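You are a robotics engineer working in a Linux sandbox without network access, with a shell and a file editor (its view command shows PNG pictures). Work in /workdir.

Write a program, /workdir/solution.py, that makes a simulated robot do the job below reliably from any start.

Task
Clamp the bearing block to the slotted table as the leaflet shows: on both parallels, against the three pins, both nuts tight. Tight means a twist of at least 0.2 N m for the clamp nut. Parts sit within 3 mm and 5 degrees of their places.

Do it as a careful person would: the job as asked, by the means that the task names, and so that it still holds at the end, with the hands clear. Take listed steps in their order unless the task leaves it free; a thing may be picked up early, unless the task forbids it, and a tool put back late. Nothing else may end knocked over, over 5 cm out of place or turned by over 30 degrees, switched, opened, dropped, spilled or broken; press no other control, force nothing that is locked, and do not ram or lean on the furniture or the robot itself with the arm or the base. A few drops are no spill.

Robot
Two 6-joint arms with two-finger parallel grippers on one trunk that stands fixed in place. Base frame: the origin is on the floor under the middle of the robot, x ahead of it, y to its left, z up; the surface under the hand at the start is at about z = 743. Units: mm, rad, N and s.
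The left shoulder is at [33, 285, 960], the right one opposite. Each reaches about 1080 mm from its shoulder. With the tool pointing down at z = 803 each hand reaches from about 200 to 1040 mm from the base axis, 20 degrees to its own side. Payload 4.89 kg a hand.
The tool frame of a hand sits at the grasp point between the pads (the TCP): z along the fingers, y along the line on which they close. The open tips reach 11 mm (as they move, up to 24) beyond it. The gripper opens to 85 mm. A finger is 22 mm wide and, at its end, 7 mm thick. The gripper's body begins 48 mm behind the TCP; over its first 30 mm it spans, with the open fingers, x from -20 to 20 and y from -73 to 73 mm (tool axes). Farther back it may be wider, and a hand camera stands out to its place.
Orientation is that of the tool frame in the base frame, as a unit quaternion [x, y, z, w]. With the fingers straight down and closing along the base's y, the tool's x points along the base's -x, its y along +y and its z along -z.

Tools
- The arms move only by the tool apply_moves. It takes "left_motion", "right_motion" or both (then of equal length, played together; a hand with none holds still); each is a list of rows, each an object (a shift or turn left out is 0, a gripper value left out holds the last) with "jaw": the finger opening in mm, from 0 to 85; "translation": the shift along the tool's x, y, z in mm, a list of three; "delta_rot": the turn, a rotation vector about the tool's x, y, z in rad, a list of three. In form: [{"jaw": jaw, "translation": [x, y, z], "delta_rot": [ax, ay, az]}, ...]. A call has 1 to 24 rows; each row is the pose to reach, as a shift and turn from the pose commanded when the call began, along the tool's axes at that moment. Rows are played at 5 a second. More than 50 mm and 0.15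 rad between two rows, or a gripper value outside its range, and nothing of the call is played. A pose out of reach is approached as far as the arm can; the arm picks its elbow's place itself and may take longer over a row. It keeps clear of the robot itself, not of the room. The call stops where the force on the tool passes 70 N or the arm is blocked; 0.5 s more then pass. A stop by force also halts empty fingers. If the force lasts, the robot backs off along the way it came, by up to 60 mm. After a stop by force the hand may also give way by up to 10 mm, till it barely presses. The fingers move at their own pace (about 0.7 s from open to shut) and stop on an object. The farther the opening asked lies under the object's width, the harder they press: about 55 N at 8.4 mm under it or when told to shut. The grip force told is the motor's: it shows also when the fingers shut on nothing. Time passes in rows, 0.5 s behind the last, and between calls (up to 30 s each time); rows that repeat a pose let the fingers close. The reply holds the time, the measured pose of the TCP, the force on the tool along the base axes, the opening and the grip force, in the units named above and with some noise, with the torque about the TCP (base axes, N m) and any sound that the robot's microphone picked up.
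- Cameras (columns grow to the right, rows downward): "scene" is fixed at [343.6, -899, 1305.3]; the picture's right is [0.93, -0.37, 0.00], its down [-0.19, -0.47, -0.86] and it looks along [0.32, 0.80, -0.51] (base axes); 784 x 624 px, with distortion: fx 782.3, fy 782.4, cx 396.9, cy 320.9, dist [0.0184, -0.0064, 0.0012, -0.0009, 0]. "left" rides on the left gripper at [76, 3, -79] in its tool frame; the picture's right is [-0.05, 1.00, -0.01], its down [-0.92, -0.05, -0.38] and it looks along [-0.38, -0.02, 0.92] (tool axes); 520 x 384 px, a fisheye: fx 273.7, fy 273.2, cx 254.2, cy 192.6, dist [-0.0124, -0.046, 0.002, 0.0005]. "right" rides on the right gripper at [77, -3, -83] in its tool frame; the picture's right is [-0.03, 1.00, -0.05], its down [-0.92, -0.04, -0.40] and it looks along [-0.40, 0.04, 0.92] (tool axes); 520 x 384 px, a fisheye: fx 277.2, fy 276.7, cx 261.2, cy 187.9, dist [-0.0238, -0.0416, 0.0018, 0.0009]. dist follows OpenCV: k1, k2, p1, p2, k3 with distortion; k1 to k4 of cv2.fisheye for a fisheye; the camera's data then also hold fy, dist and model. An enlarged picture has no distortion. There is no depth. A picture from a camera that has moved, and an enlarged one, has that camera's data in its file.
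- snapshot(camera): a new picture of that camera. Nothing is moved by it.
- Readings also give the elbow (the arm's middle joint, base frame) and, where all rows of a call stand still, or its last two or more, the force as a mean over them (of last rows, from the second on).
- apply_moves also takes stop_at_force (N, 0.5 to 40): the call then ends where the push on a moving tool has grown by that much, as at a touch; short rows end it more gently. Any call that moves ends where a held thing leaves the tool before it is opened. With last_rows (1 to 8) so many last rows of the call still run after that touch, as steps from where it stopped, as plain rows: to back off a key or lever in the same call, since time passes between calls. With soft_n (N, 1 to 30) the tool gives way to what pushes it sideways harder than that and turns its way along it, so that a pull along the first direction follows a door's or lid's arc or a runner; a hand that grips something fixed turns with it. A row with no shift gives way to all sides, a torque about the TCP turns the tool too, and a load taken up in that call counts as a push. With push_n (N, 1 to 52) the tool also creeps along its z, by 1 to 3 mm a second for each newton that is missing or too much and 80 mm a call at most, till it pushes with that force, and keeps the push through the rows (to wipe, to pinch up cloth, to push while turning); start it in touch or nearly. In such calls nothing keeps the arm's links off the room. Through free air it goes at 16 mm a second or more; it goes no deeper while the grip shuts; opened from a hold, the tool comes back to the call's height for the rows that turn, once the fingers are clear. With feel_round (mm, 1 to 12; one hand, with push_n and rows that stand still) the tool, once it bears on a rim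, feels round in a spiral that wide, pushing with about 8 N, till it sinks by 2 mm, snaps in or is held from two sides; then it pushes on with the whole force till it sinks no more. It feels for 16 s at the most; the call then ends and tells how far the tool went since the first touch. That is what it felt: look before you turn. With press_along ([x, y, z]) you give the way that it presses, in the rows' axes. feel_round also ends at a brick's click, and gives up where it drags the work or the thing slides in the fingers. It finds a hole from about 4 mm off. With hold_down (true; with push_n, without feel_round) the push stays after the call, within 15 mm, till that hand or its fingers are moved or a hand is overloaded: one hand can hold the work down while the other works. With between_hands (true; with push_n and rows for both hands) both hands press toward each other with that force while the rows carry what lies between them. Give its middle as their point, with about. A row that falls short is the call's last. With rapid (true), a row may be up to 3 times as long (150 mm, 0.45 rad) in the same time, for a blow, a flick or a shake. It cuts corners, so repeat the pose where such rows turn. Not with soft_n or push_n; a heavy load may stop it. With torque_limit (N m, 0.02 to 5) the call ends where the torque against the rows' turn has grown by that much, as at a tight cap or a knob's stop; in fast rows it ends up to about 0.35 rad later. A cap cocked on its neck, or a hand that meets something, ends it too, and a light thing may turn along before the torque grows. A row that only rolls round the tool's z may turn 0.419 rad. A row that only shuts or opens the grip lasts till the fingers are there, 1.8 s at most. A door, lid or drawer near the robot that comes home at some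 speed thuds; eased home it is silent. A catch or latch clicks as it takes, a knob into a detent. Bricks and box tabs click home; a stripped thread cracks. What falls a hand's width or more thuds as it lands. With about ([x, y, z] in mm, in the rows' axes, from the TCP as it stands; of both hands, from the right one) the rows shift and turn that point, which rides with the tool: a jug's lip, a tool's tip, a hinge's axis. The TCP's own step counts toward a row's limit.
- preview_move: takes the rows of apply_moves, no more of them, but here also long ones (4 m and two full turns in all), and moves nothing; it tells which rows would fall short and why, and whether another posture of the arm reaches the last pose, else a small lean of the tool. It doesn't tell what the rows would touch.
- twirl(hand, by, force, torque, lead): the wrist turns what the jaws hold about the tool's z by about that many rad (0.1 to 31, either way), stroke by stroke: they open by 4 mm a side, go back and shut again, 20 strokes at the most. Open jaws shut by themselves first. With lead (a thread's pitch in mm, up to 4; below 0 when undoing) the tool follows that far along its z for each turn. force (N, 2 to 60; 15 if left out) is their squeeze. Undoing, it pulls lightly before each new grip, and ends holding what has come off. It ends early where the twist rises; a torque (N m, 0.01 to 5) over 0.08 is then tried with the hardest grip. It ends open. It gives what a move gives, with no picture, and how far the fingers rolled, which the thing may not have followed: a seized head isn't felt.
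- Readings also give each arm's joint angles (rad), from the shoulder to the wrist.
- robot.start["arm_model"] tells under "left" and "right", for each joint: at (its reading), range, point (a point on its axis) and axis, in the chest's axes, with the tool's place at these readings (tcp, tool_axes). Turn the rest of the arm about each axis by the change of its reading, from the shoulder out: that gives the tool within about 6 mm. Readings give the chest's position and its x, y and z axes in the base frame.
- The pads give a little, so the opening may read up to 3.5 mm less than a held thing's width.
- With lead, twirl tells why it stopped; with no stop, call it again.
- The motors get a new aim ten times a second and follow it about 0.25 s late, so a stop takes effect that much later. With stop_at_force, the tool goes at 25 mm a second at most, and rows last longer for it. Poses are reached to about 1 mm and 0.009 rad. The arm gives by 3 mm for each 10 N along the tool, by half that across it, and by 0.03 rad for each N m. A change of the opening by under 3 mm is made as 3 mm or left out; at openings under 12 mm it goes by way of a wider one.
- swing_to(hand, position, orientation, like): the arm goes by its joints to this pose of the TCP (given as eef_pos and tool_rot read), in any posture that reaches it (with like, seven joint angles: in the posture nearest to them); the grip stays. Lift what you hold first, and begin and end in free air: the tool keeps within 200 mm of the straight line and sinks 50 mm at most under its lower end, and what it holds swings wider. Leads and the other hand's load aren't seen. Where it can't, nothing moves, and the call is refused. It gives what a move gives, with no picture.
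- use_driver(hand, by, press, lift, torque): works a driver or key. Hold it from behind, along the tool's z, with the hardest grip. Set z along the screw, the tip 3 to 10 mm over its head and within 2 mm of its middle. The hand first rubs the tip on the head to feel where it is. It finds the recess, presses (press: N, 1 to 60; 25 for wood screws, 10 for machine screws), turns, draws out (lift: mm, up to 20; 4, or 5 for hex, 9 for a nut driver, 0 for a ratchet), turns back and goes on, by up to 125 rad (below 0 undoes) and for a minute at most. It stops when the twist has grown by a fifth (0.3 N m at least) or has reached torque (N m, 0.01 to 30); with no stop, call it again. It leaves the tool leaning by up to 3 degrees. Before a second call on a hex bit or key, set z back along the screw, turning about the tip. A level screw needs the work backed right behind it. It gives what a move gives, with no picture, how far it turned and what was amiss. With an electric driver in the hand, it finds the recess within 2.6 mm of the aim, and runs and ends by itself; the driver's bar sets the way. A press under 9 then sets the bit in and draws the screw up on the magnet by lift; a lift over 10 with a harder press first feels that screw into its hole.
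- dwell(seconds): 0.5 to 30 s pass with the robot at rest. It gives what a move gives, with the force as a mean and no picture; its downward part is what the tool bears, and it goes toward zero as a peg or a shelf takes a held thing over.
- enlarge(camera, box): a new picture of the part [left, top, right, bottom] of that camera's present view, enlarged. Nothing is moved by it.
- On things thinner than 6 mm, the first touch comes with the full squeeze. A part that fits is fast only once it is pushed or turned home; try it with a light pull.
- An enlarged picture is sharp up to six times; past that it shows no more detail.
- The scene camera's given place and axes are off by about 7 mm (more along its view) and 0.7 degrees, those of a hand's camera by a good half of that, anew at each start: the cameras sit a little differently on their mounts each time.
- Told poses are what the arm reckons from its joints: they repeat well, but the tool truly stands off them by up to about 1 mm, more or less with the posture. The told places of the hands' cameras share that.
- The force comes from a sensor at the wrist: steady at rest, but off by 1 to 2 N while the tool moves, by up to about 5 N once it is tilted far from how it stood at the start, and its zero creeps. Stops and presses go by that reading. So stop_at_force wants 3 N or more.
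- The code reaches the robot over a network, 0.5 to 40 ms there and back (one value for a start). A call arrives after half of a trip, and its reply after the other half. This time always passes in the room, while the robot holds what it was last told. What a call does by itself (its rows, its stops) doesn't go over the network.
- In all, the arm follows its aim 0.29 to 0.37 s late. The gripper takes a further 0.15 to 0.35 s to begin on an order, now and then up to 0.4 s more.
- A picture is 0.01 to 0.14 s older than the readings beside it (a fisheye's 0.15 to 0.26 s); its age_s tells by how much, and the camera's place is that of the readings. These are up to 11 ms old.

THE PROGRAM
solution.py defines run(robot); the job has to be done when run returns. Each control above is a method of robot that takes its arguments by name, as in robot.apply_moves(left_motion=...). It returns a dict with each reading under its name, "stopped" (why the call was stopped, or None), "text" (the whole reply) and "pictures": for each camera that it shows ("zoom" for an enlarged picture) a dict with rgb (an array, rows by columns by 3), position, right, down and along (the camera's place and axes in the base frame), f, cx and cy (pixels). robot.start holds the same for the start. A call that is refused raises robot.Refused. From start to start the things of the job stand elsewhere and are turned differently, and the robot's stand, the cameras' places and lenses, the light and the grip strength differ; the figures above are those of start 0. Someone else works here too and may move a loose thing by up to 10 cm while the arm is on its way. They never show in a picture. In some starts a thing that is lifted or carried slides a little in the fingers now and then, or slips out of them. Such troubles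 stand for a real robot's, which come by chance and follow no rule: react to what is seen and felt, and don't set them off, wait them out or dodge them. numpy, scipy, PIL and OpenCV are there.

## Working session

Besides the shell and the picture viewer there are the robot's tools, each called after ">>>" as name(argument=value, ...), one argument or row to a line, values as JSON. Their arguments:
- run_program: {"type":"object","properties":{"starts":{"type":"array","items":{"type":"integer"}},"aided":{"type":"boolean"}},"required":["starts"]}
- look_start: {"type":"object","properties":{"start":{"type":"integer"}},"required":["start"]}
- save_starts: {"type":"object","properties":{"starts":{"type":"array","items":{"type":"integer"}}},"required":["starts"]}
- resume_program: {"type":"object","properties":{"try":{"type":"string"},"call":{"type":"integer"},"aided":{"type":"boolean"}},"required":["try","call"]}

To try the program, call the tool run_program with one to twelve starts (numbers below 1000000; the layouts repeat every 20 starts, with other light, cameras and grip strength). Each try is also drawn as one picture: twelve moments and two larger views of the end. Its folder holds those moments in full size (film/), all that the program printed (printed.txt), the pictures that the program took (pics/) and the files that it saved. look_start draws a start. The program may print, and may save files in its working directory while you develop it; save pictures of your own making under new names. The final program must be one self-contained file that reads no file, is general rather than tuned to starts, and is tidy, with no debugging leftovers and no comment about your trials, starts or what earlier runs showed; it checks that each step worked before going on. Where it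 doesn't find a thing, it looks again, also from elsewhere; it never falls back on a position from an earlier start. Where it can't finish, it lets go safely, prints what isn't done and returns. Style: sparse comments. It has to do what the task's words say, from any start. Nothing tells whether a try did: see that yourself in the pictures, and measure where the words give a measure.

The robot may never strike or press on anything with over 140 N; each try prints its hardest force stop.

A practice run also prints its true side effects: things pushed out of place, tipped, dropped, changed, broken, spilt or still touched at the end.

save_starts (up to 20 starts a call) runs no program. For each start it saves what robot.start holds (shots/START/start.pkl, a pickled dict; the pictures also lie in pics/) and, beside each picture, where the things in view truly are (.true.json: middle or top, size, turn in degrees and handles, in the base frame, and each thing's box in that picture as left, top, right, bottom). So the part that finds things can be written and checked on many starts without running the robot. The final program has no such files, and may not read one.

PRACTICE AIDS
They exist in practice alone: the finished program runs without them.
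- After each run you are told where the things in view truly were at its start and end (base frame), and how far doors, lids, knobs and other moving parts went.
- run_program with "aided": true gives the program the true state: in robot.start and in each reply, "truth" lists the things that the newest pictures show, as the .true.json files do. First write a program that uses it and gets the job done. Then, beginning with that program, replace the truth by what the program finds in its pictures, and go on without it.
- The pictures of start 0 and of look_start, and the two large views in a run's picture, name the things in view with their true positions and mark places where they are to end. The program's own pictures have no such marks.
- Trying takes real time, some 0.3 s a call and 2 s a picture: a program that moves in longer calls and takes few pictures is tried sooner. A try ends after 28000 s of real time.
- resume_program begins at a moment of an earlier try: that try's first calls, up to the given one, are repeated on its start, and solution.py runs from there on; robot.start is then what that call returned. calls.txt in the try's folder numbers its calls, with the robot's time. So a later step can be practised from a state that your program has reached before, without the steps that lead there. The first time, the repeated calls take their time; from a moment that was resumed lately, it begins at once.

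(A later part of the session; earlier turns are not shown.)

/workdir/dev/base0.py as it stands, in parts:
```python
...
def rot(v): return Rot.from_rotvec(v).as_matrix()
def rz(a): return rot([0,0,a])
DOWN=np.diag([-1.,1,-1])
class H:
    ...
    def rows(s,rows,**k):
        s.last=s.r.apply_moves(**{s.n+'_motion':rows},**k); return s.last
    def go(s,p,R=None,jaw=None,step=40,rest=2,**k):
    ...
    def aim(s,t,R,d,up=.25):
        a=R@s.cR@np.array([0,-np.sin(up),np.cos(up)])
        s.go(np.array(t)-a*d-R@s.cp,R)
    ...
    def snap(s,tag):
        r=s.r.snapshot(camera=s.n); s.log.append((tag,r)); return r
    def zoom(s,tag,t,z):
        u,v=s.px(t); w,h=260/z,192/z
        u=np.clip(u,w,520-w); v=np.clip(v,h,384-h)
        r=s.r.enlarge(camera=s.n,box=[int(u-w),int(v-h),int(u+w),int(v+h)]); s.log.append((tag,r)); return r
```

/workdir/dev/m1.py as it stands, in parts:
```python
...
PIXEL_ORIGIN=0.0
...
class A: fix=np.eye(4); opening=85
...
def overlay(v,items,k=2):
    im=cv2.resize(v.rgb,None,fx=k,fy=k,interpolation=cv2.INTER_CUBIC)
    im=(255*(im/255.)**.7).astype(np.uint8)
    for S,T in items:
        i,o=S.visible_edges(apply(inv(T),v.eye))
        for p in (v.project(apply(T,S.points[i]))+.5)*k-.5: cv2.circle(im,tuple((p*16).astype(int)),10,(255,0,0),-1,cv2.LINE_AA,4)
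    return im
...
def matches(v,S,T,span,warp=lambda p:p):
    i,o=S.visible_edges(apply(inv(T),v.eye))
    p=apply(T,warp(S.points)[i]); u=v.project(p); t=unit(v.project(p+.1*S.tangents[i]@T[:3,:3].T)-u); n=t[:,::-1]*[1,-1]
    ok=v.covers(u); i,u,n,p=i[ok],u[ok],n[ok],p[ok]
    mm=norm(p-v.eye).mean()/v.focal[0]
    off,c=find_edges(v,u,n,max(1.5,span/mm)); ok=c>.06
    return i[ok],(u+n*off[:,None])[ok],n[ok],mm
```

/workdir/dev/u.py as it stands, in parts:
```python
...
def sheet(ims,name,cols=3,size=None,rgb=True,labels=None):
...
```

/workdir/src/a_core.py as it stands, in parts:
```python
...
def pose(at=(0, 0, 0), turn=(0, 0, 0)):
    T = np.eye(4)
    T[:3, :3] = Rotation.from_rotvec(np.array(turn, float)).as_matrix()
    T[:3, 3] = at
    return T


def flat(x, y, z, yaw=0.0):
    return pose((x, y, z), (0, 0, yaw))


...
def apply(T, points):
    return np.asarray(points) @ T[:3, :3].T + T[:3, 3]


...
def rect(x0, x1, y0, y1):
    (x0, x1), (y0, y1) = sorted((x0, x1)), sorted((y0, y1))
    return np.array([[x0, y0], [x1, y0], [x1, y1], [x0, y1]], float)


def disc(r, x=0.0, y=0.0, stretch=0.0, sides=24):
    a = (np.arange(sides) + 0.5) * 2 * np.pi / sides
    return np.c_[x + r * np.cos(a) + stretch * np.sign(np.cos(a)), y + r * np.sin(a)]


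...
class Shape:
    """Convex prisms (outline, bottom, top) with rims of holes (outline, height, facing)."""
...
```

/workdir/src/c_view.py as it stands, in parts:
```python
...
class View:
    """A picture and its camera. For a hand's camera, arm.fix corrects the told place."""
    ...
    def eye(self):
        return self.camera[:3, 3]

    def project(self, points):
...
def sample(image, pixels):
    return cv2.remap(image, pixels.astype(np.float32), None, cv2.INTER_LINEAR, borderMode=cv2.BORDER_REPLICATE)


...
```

View /workdir/v/a.png

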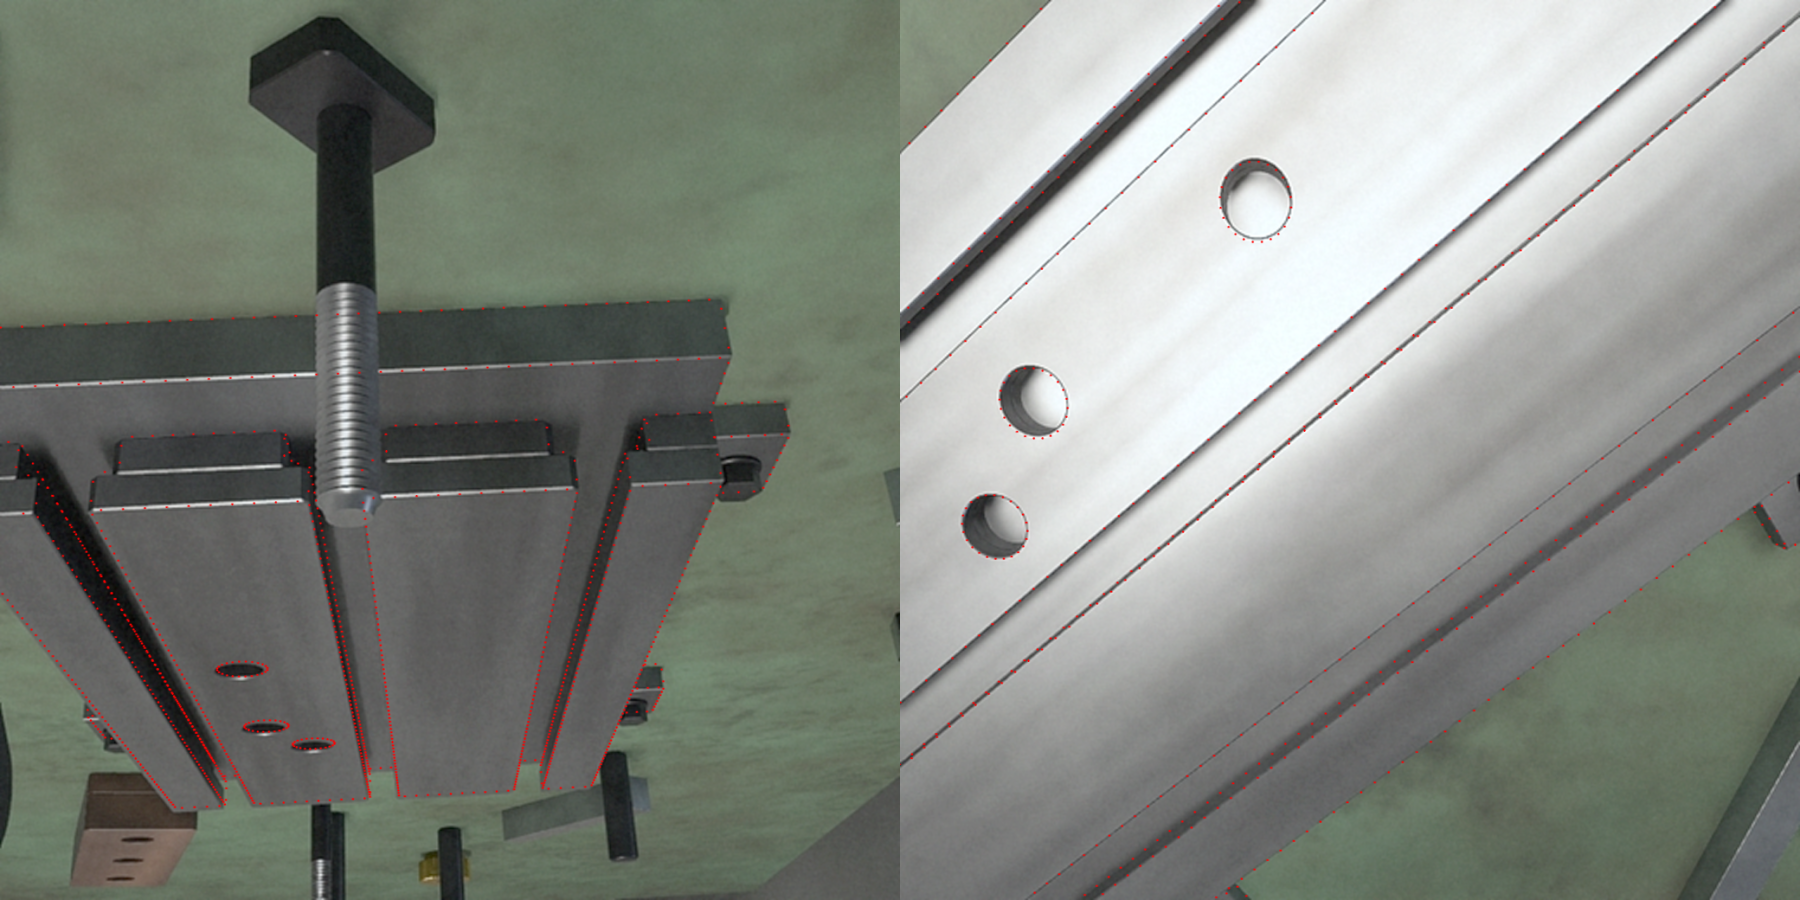

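```bash
cd /workdir; cat > dev/e2.py <<'E'
def run(robot):
    h=H(robot,'right'); l=H(robot,'left')
    l.go([400,450,1100])
    for n,c,z in [('block',(831,-288,754),2),('bolt',(730,-281,775),2.5),('strap',(753,-389,750),2.2),('nut',(757,-515,751),5),('packer',(542,-228,766),3),('par',(574,-96,751),2.2),('pin',(640,154,765),4)]:
        for R in [DOWN,rz(1.2)@rot((0,-.6,0))@DOWN,rz(-1.2)@rot((0,-.75,0))@DOWN]:
            h.aim(c,R,230,.25 if R is DOWN else -.1); h.zoom(n,c,z*1.4)
    h.go([650,-200,950],DOWN)
    def show(tag):
        print(tag,(h.p-p0).round(1),((Rot.from_matrix(h.R@DOWN.T).as_rotvec())*1000).round(0),end=' | ')
    p0=h.p
    for i in range(8): h.rows([dict(translation=[-.25,0,0])]*2); show(i)
    print()
    for i in range(8): h.rows([dict(translation=[.25,0,0])]*2); show(i)
    print()
    for i in range(8): h.rows([dict(translation=[0,0,0],delta_rot=[0,0,.002])]*2); show(i)
    print()
    for i in range(8): h.rows([dict(translation=[-.25,0,-10]),dict(translation=[-.25,0,-5]),dict(translation=[-.25,0,0]),dict(translation=[-.25,0,0])]); show(i)
    print()
    for i in range(4): h.last=robot.dwell(seconds=.5); show(i)
    print()
    h.go([560,-400,880],DOWN)
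    for j in (85,70,60,50,40,25,12,0):
        h.go([560,-400,780],DOWN,jaw=j,rest=5); h.snap('jaw%d'%j); h.zoom('jawz%d'%j,h.p,2)
        h.go([560,-400,745],DOWN,step=2,rest=0,stop_at_force=4); print(j,h.last['right_opening'],h.p,h.F)
        h.go([560,-400,780],DOWN)
    print(h.last['text'][-300:])
    pickle.dump(h.log,open('log.pkl','wb'))
E
cat dev/base0.py dev/e2.py > solution.py
```

```text
(no output)
```

>>> run_program(
  starts=[0],
  aided=true,
)

```text
start 0: the program ran to its end; ended at 176 s after 121 calls; force stops 0; side effects: none; picture: runs/004_start0/film.png
truly, at the start (base frame, mm): bearing block middle [831.0, -288.0, 754.0], turned -15.0 degrees; stop pin middle [710.0, 297.0, 765.0], turned 15.0 degrees; stop pin middle [768.0, 244.0, 765.0], turned -179.0 degrees; stop pin middle [640.0, 154.0, 765.0], turned 120.0 degrees; tee bolt middle [766.0, 141.0, 779.0], turned -96.0 degrees; ground parallel middle [651.0, 233.0, 751.0], turned 47.0 degrees; stepped packer middle [879.0, -81.0, 766.0], turned -59.0 degrees; slotted strap middle [538.0, 14.0, 750.0], turned 122.0 degrees; tee bolt middle [730.0, -281.0, 779.0], turned -54.0 degrees; ground parallel middle [574.0, -96.0, 751.0], turned 122.0 degrees; stepped packer middle [542.0, -228.0, 766.0], turned 114.0 degrees; slotted strap middle [753.0, -389.0, 750.0], turned 30.0 degrees; clamp nut middle [713.0, 367.0, 751.0], turned -63.0 degrees; clamp nut middle [757.0, -515.0, 751.0], turned -17.0 degrees; leaflet middle [1041.0, -155.0, 876.0], turned -91.0 degrees; die spring middle [729.0, -596.0, 768.0], turned -99.0 degrees
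truly, at the end (base frame, mm): bearing block middle [831.0, -288.0, 754.0], turned -15.0 degrees; stop pin middle [710.0, 297.0, 765.0], turned 15.0 degrees; stop pin middle [768.0, 244.0, 765.0], turned -179.0 degrees; stop pin middle [640.0, 154.0, 765.0], turned 120.0 degrees; tee bolt middle [766.0, 141.0, 779.0], turned -96.0 degrees; ground parallel middle [651.0, 233.0, 751.0], turned 47.0 degrees; stepped packer middle [879.0, -81.0, 766.0], turned -59.0 degrees; slotted strap middle [538.0, 14.0, 750.0], turned 122.0 degrees; tee bolt middle [731.0, -281.0, 779.0], turned -53.0 degrees; ground parallel middle [544.0, -156.0, 751.0], turned 122.0 degrees; stepped packer middle [542.0, -228.0, 766.0], turned 114.0 degrees; slotted strap middle [753.0, -389.0, 750.0], turned 30.0 degrees; clamp nut middle [713.0, 367.0, 751.0], turned -63.0 degrees; clamp nut middle [757.0, -515.0, 751.0], turned -17.0 degrees; stripper nut middle [638.0, -614.0, 750.0], turned 104.0 degrees; die spring middle [729.0, -596.0, 768.0], turned -99.0 degrees
4. -20.] | 
0 [ 0.4  0.2 -0.4] [ -4.  -4. -20.] | 1 [ 0.6  0.2 -0.2] [ -4.  -4. -20.] | 2 [ 0.7  0.1 -0.5] [ -4.  -4. -20.] | 3 [ 0.7  0.2 -0.6] [ -4.  -4. -20.] | 4 [ 1.5 -0.2 -0.6] [ -4.  -4. -20.] | 5 [ 1.4 -0.2 -0.4] [ -4.  -4. -20.] | 6 [ 1.5  0.2 -0.1] [ -4.  -4. -20.] | 7 [2.1 0.2 0.1] [ -4.  -4. -20.] | 
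0 [2.1 0.2 0.2] [ -4.  -4. -20.] | 1 [2.1 0.2 0.1] [ -4.  -4. -20.] | 2 [2.1 0.2 0.1] [ -4.  -4. -20.] | 3 [2.1 0.2 0.1] [ -4.  -4. -20.] | 
stopped stopped in row 15 (right hand): the force on the tool changed by as much as was asked; the commanded pose now lies on the row's line, as far along as the tool got
85 85.2 [ 560.  -399.8  754.1] [ 0.1 -0.2  0.7]
stopped stopped in row 13 (right hand): the force on the tool changed by as much as was asked; the commanded pose now lies on the row's line, as far along as the tool got
70 70.4 [ 560.3 -400.7  759.5] [ 0.6 -0.1  1.4]
stopped stopped in row 12 (right hand): the force on the tool changed by as much as was asked; the commanded pose now lies on the row's line, as far along as the tool got
60 60.4 [ 560.1 -400.1  762.1] [ 0.  -0.2  1.5]
stopped stopped in row 10 (right hand): the force on the tool changed by as much as was asked; the commanded pose now lies on the row's line, as far along as the tool got
50 50.3 [ 560.  -400.3  764.4] [0.  0.6 1.4]
stopped stopped in row 10 (right hand): the force on the tool changed by as much as was asked; the commanded pose now lies on the row's line, as far along as the tool got
40 40.5 [ 559.9 -400.3  766.1] [ 0.4 -0.3  1.1]
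stopped stopped in row 9 (right hand): the force on the tool changed by as much as was asked; the commanded pose now lies on the row's line, as far along as the tool got
25 25.2 [ 559.9 -400.6  767.3] [ 0.4 -0.4  0.7]
stopped stopped in row 9 (right hand): the force on the tool changed by as much as was asked; the commanded pose now lies on the row's line, as far along as the tool got
12 12.4 [ 560.3 -400.3  767.7] [ 0.8 -0.4  1. ]
stopped stopped in row 9 (right hand): the force on the tool changed by as much as was asked; the commanded pose now lies on the row's line, as far along as the tool got
0 0.0 [ 559.8 -400.5  767.4] [ 0.4 -0.2  0.9]
: 0.0
right_grasp_force: 40.5
right_joint angles: [-0.229, 0.407, 0.0, 2.159, 2.567, 1.574, -0.227]
right_elbow: [226.2, -450.8, 1350.0]
right joints allow a turn about the tool's z of: [3.142, -2.793]
chest position: [-0.1, 0.1, 959.9]
chest axes: [[1.0, 0.0, 0.0], [0.0, 1.0, 0.0], [0.0, 0.0, 1.0]]
```

```bash
cd /workdir; head -c 2300 runs/004_start0/printed.txt; python3 - <<'E'
from dev.u import *
L=pickle.load(open('runs/004_start0/log.pkl','rb'))
P=[(t,list(r['pictures'].values())[0]) for t,r in L]
sheet([(255*(P[i][1]['rgb']/255)**.6)[::-1,::-1].astype(np.uint8) for i in (0,1,3,4,6,7,9,10,11,13,14,15,16,18,19,22,28,32,34,36)],'a',5,(380,380))
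E
```

```text
0 [ 0.   0.1 -0.1] [-4. -4. -2.] | 1 [ 1.2  0.  -0.2] [-2. -4. -2.] | 2 [ 1.2  0.1 -0.2] [-2. -4. -2.] | 3 [1.4 0.5 0. ] [-4. -4. -2.] | 4 [ 1.4  0.6 -0.1] [-2. -4. -2.] | 5 [ 1.4  0.6 -0.1] [-2. -4. -2.] | 6 [ 2.5  0.4 -0.1] [-2. -4. -2.] | 7 [ 2.5  0.4 -0.1] [-2. -4. -2.] | 
0 [ 2.5  0.4 -0.1] [-2. -4. -2.] | 1 [ 2.5  0.4 -0.1] [-2. -4. -2.] | 2 [ 1.7  0.3 -0.1] [-2. -4. -2.] | 3 [ 1.7  0.3 -0.1] [-2. -4. -2.] | 4 [ 1.7  0.3 -0.1] [-2. -4. -2.] | 5 [ 1.7  0.3 -0.1] [-2. -4. -2.] | 6 [ 0.7  0.8 -0.3] [-2. -4. -2.] | 7 [ 0.7  0.8 -0.3] [-2. -4. -2.] | 
0 [ 0.7  0.8 -0.3] [-2. -4. -2.] | 1 [ 0.7  0.8 -0.3] [-2. -4. -2.] | 2 [ 0.7  0.8 -0.3] [-2. -4. -2.] | 3 [ 0.3  0.2 -0.5] [ -4.  -4. -10.] | 4 [ 0.3  0.3 -0.5] [ -4.  -4. -10.] | 5 [ 0.3  0.3 -0.5] [ -4.  -4. -10.] | 6 [ 0.3  0.3 -0.5] [ -4.  -4. -10.] | 7 [ 0.3  0.2 -0.5] [ -4.  -4. -20.] | 
0 [ 0.4  0.2 -0.4] [ -4.  -4. -20.] | 1 [ 0.6  0.2 -0.2] [ -4.  -4. -20.] | 2 [ 0.7  0.1 -0.5] [ -4.  -4. -20.] | 3 [ 0.7  0.2 -0.6] [ -4.  -4. -20.] | 4 [ 1.5 -0.2 -0.6] [ -4.  -4. -20.] | 5 [ 1.4 -0.2 -0.4] [ -4.  -4. -20.] | 6 [ 1.5  0.2 -0.1] [ -4.  -4. -20.] | 7 [2.1 0.2 0.1] [ -4.  -4. -20.] | 
0 [2.1 0.2 0.2] [ -4.  -4. -20.] | 1 [2.1 0.2 0.1] [ -4.  -4. -20.] | 2 [2.1 0.2 0.1] [ -4.  -4. -20.] | 3 [2.1 0.2 0.1] [ -4.  -4. -20.] | 
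stopped stopped in row 15 (right hand): the force on the tool changed by as much as was asked; the commanded pose now lies on the row's line, as far along as the tool got
85 85.2 [ 560.  -399.8  754.1] [ 0.1 -0.2  0.7]
stopped stopped in row 13 (right hand): the force on the tool changed by as much as was asked; the commanded pose now lies on the row's line, as far along as the tool got
70 70.4 [ 560.3 -400.7  759.5] [ 0.6 -0.1  1.4]
stopped stopped in row 12 (right hand): the force on the tool changed by as much as was asked; the commanded pose now lies on the row's line, as far along as the tool got
60 60.4 [ 560.1 -400.1  762.1] [ 0.  -0.2  1.5]
stopped stopped in row 10 (right hand): the force on the tool changed by as much as was asked; the commanded pose now lies on the row's line, as far along as the tool got
50 50.3 [ 560.  -400.3  764.4] [0.  0.6 1.4]
stopped stopped in row 10 (right hand): the force on the tool changed by as much as was asked; the commanded pose now lies on the
```

View /workdir/v/a.png

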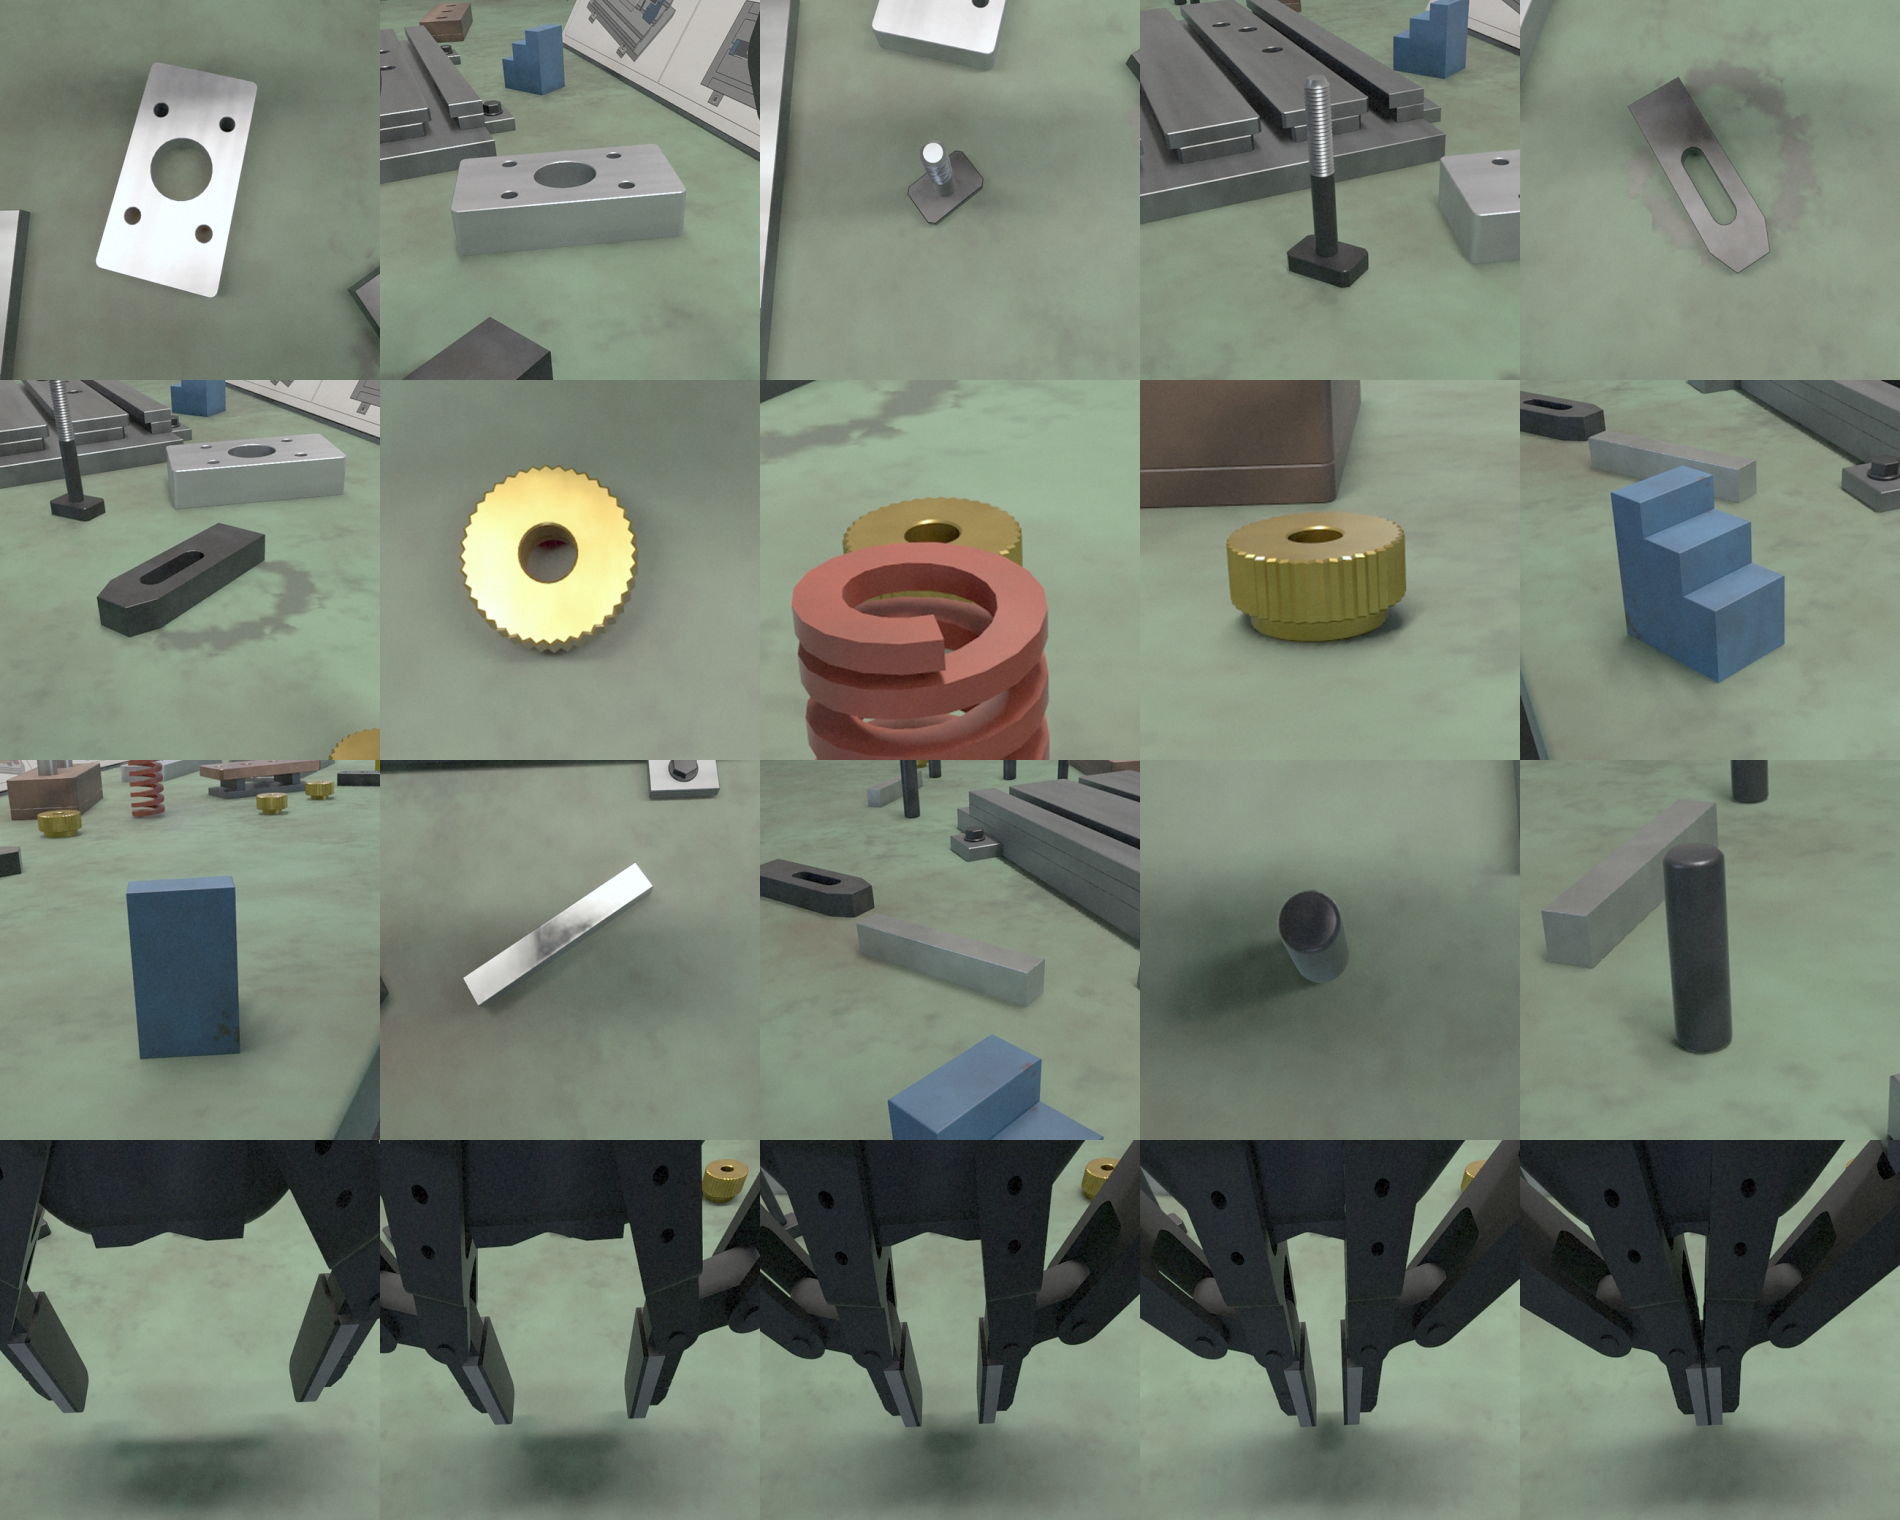

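```bash
cd /workdir
python3 - <<'E'
exec(open('dev/m1.py').read())
x=pickle.load(open('v/x.pkl','rb')); A.fix=pose(x[5:8],x[8:11]/200); s=1.038
for v in V: v.centre=v.centre-x[-1]
# fisheye vs zoom consistency
rows=[]
for i in list(range(0,28,2)):
    f,z=V[i],V[i+1]
    g=np.mgrid[0:520,0:520][::-1].transpose(1,2,0).astype(float)
    P3=apply(z.camera,np.dstack([(g-z.centre)/z.focal,np.ones((520,520))])*250)
    pf=f.project(P3); w=sample(f.rgb,pf).mean(2).astype(np.float32); zz=cv2.GaussianBlur(z.rgb.mean(2).astype(np.float32),(0,0),1.3)
    for c in cv2.goodFeaturesToTrack(zz[30:-30,30:-30],6,.1,30)[:,0].astype(int)+30:
        try: cc,Wm=cv2.findTransformECC(zz[c[1]-25:c[1]+25,c[0]-25:c[0]+25],w[c[1]-25:c[1]+25,c[0]-25:c[0]+25],np.eye(2,3,dtype=np.float32),cv2.MOTION_TRANSLATION)
        except: continue
        if cc>.97: rows.append([*(pf[c[1],c[0]]-f.centre),*(Wm[:,2]*f.focal[0]/z.focal[0])])
rows=np.array(rows); print(len(rows),np.linalg.lstsq(np.c_[rows[:,:2]/100,np.ones(len(rows))],rows[:,2:],rcond=None)[0].round(2),rows[:,2:].std(0))
L=pickle.load(open('runs/004_start0/log.pkl','rb'))
V=[View(list(r['pictures'].values())[0],A) for t,r in L]
for v in V: v.centre=v.centre-x[-1]
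def cut(a,b,c): return np.array([[a,c-b],[a,b-c],[a-c,b],[c-a,b],[-a,b-c],[-a,c-b],[c-a,-b],[a-c,-b]],float)
M={'block':(lambda a,b,h,r,q,u,w:([(cut(a,b,1.8),0,h)],[(disc(r),h,1)]+[(disc(q,i*u,j*w,sides=12),h,1) for i in(1,-1) for j in(1,-1)]),[45,25,20,13,3.3,23,15],(831,-288,-15),[0,1,2]),
'bolt':(lambda a,b,h,r,t,q,e:([(cut(a,b,1.8),0,h),(disc(r),h,t),(disc(q),t,e)],[]),[13,8.5,6.5,4,67.7,2.9,69],(730,-281,-54),[3,4,5]),
'strap':(lambda a,b,h,t,n,r,c,e:([(np.array([[-a,-b],[t,-b],[a,-n],[a,n],[t,b],[-a,b]]),0,h)],[(disc(r,c,0,e),h,1)]),[38,12,12,26,6,4.8,7,12],(753,-389,210),[6,7,8]),
'nut':(lambda r,c,R,h,q:([(disc(r),0,c),(disc(R),c,h)],[(disc(q),h,1)]),[10.5,3.5,13.7,14,4.7],(757,-515,0),[9,11]),
'packer':(lambda a,b,u,w,h1,h2,h3:([(rect(-a,u,-b,b),0,h3),(rect(u,w,-b,b),0,h2),(rect(w,a,-b,b),0,h1)],[]),[19,13,-7,6.1,22,34,44],(542,-228,294),[12,13,14]),
'par':(lambda a,b,h:([(rect(-a,a,-b,b),0,h)],[]),[40,6,14],(574,-96,122),[15,16]),
'pin':(lambda r,a,b:([(disc(r),a,b)],[]),[6,.7,41.4],(640,154,0),[18,19,20])}
ims=[]
for n,(f,th,(px,py,yw),ix) in M.items():
    y=np.r_[px,py,np.radians(yw),743.4,th]
    for it,span in enumerate((3,3,2,2,1.5,1,1,.7,.7)):
        mk=lambda y:(Shape(*f(*y[4:]),s),flat(y[0],y[1],y[3],y[2]))
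        S,T=mk(y); ms=[matches(V[i],S,T,span) for i in ix]
        def res(y):
            S,T=mk(y); p=apply(T,S.points); return np.concatenate([((V[k].project(p[i])-u)*nn).sum(1)*mm for k,(i,u,nn,mm) in zip(ix,ms)])
        r=res(y); J=np.array([(res(y+d*1e-5)-r)/1e-5 for d in np.eye(len(y))]).T
        w=1/(1+(r/span*3)**2); y=y-np.linalg.solve(J.T@(J*w[:,None])+np.diag([.1]*3+[1e3 if it<2 else .5]*(len(y)-3)),J.T@(w*r))
    print(n,y[:4].round(2),y[4:].round(2),np.median(abs(r)).round(2))
    ims.append(overlay(V[ix[1]],[mk(y)],1)[60:460,60:460])
sheet(ims,'a',4)
E
```

```text
37 [[ 0.06 -0.25]
 [-0.34 -0.41]
 [-0.1  -0.05]] [0.32632062 0.57898796]
block [ 8.3034e+02 -2.8710e+02 -2.5000e-01  7.4287e+02] [44.78 24.77 19.63 13.15  3.38 23.   14.97] 0.25
bolt [ 729.89 -280.06   -0.93  743.78] [12.89  8.24  6.39  3.88 66.93  2.86 68.54] 0.16
strap [ 752.14 -387.45    3.67  742.94] [37.74 11.79 11.58 27.07  6.91  4.48  6.07 11.71] 0.26
nut [ 7.5657e+02 -5.1451e+02 -2.4000e-01  7.4194e+02] [10.97  4.11 13.7  13.54  4.67] 0.14
packer [ 541.27 -227.03    5.13  743.44] [19.12 12.84 -6.85  7.17 21.57 33.78 43.35] 0.15
par [573.38 -95.59   2.14 743.57] [39.82  5.91 13.57] 0.12
pin [639.18 154.31  -0.98 742.82] [ 5.81  0.23 41.26] 0.25
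```

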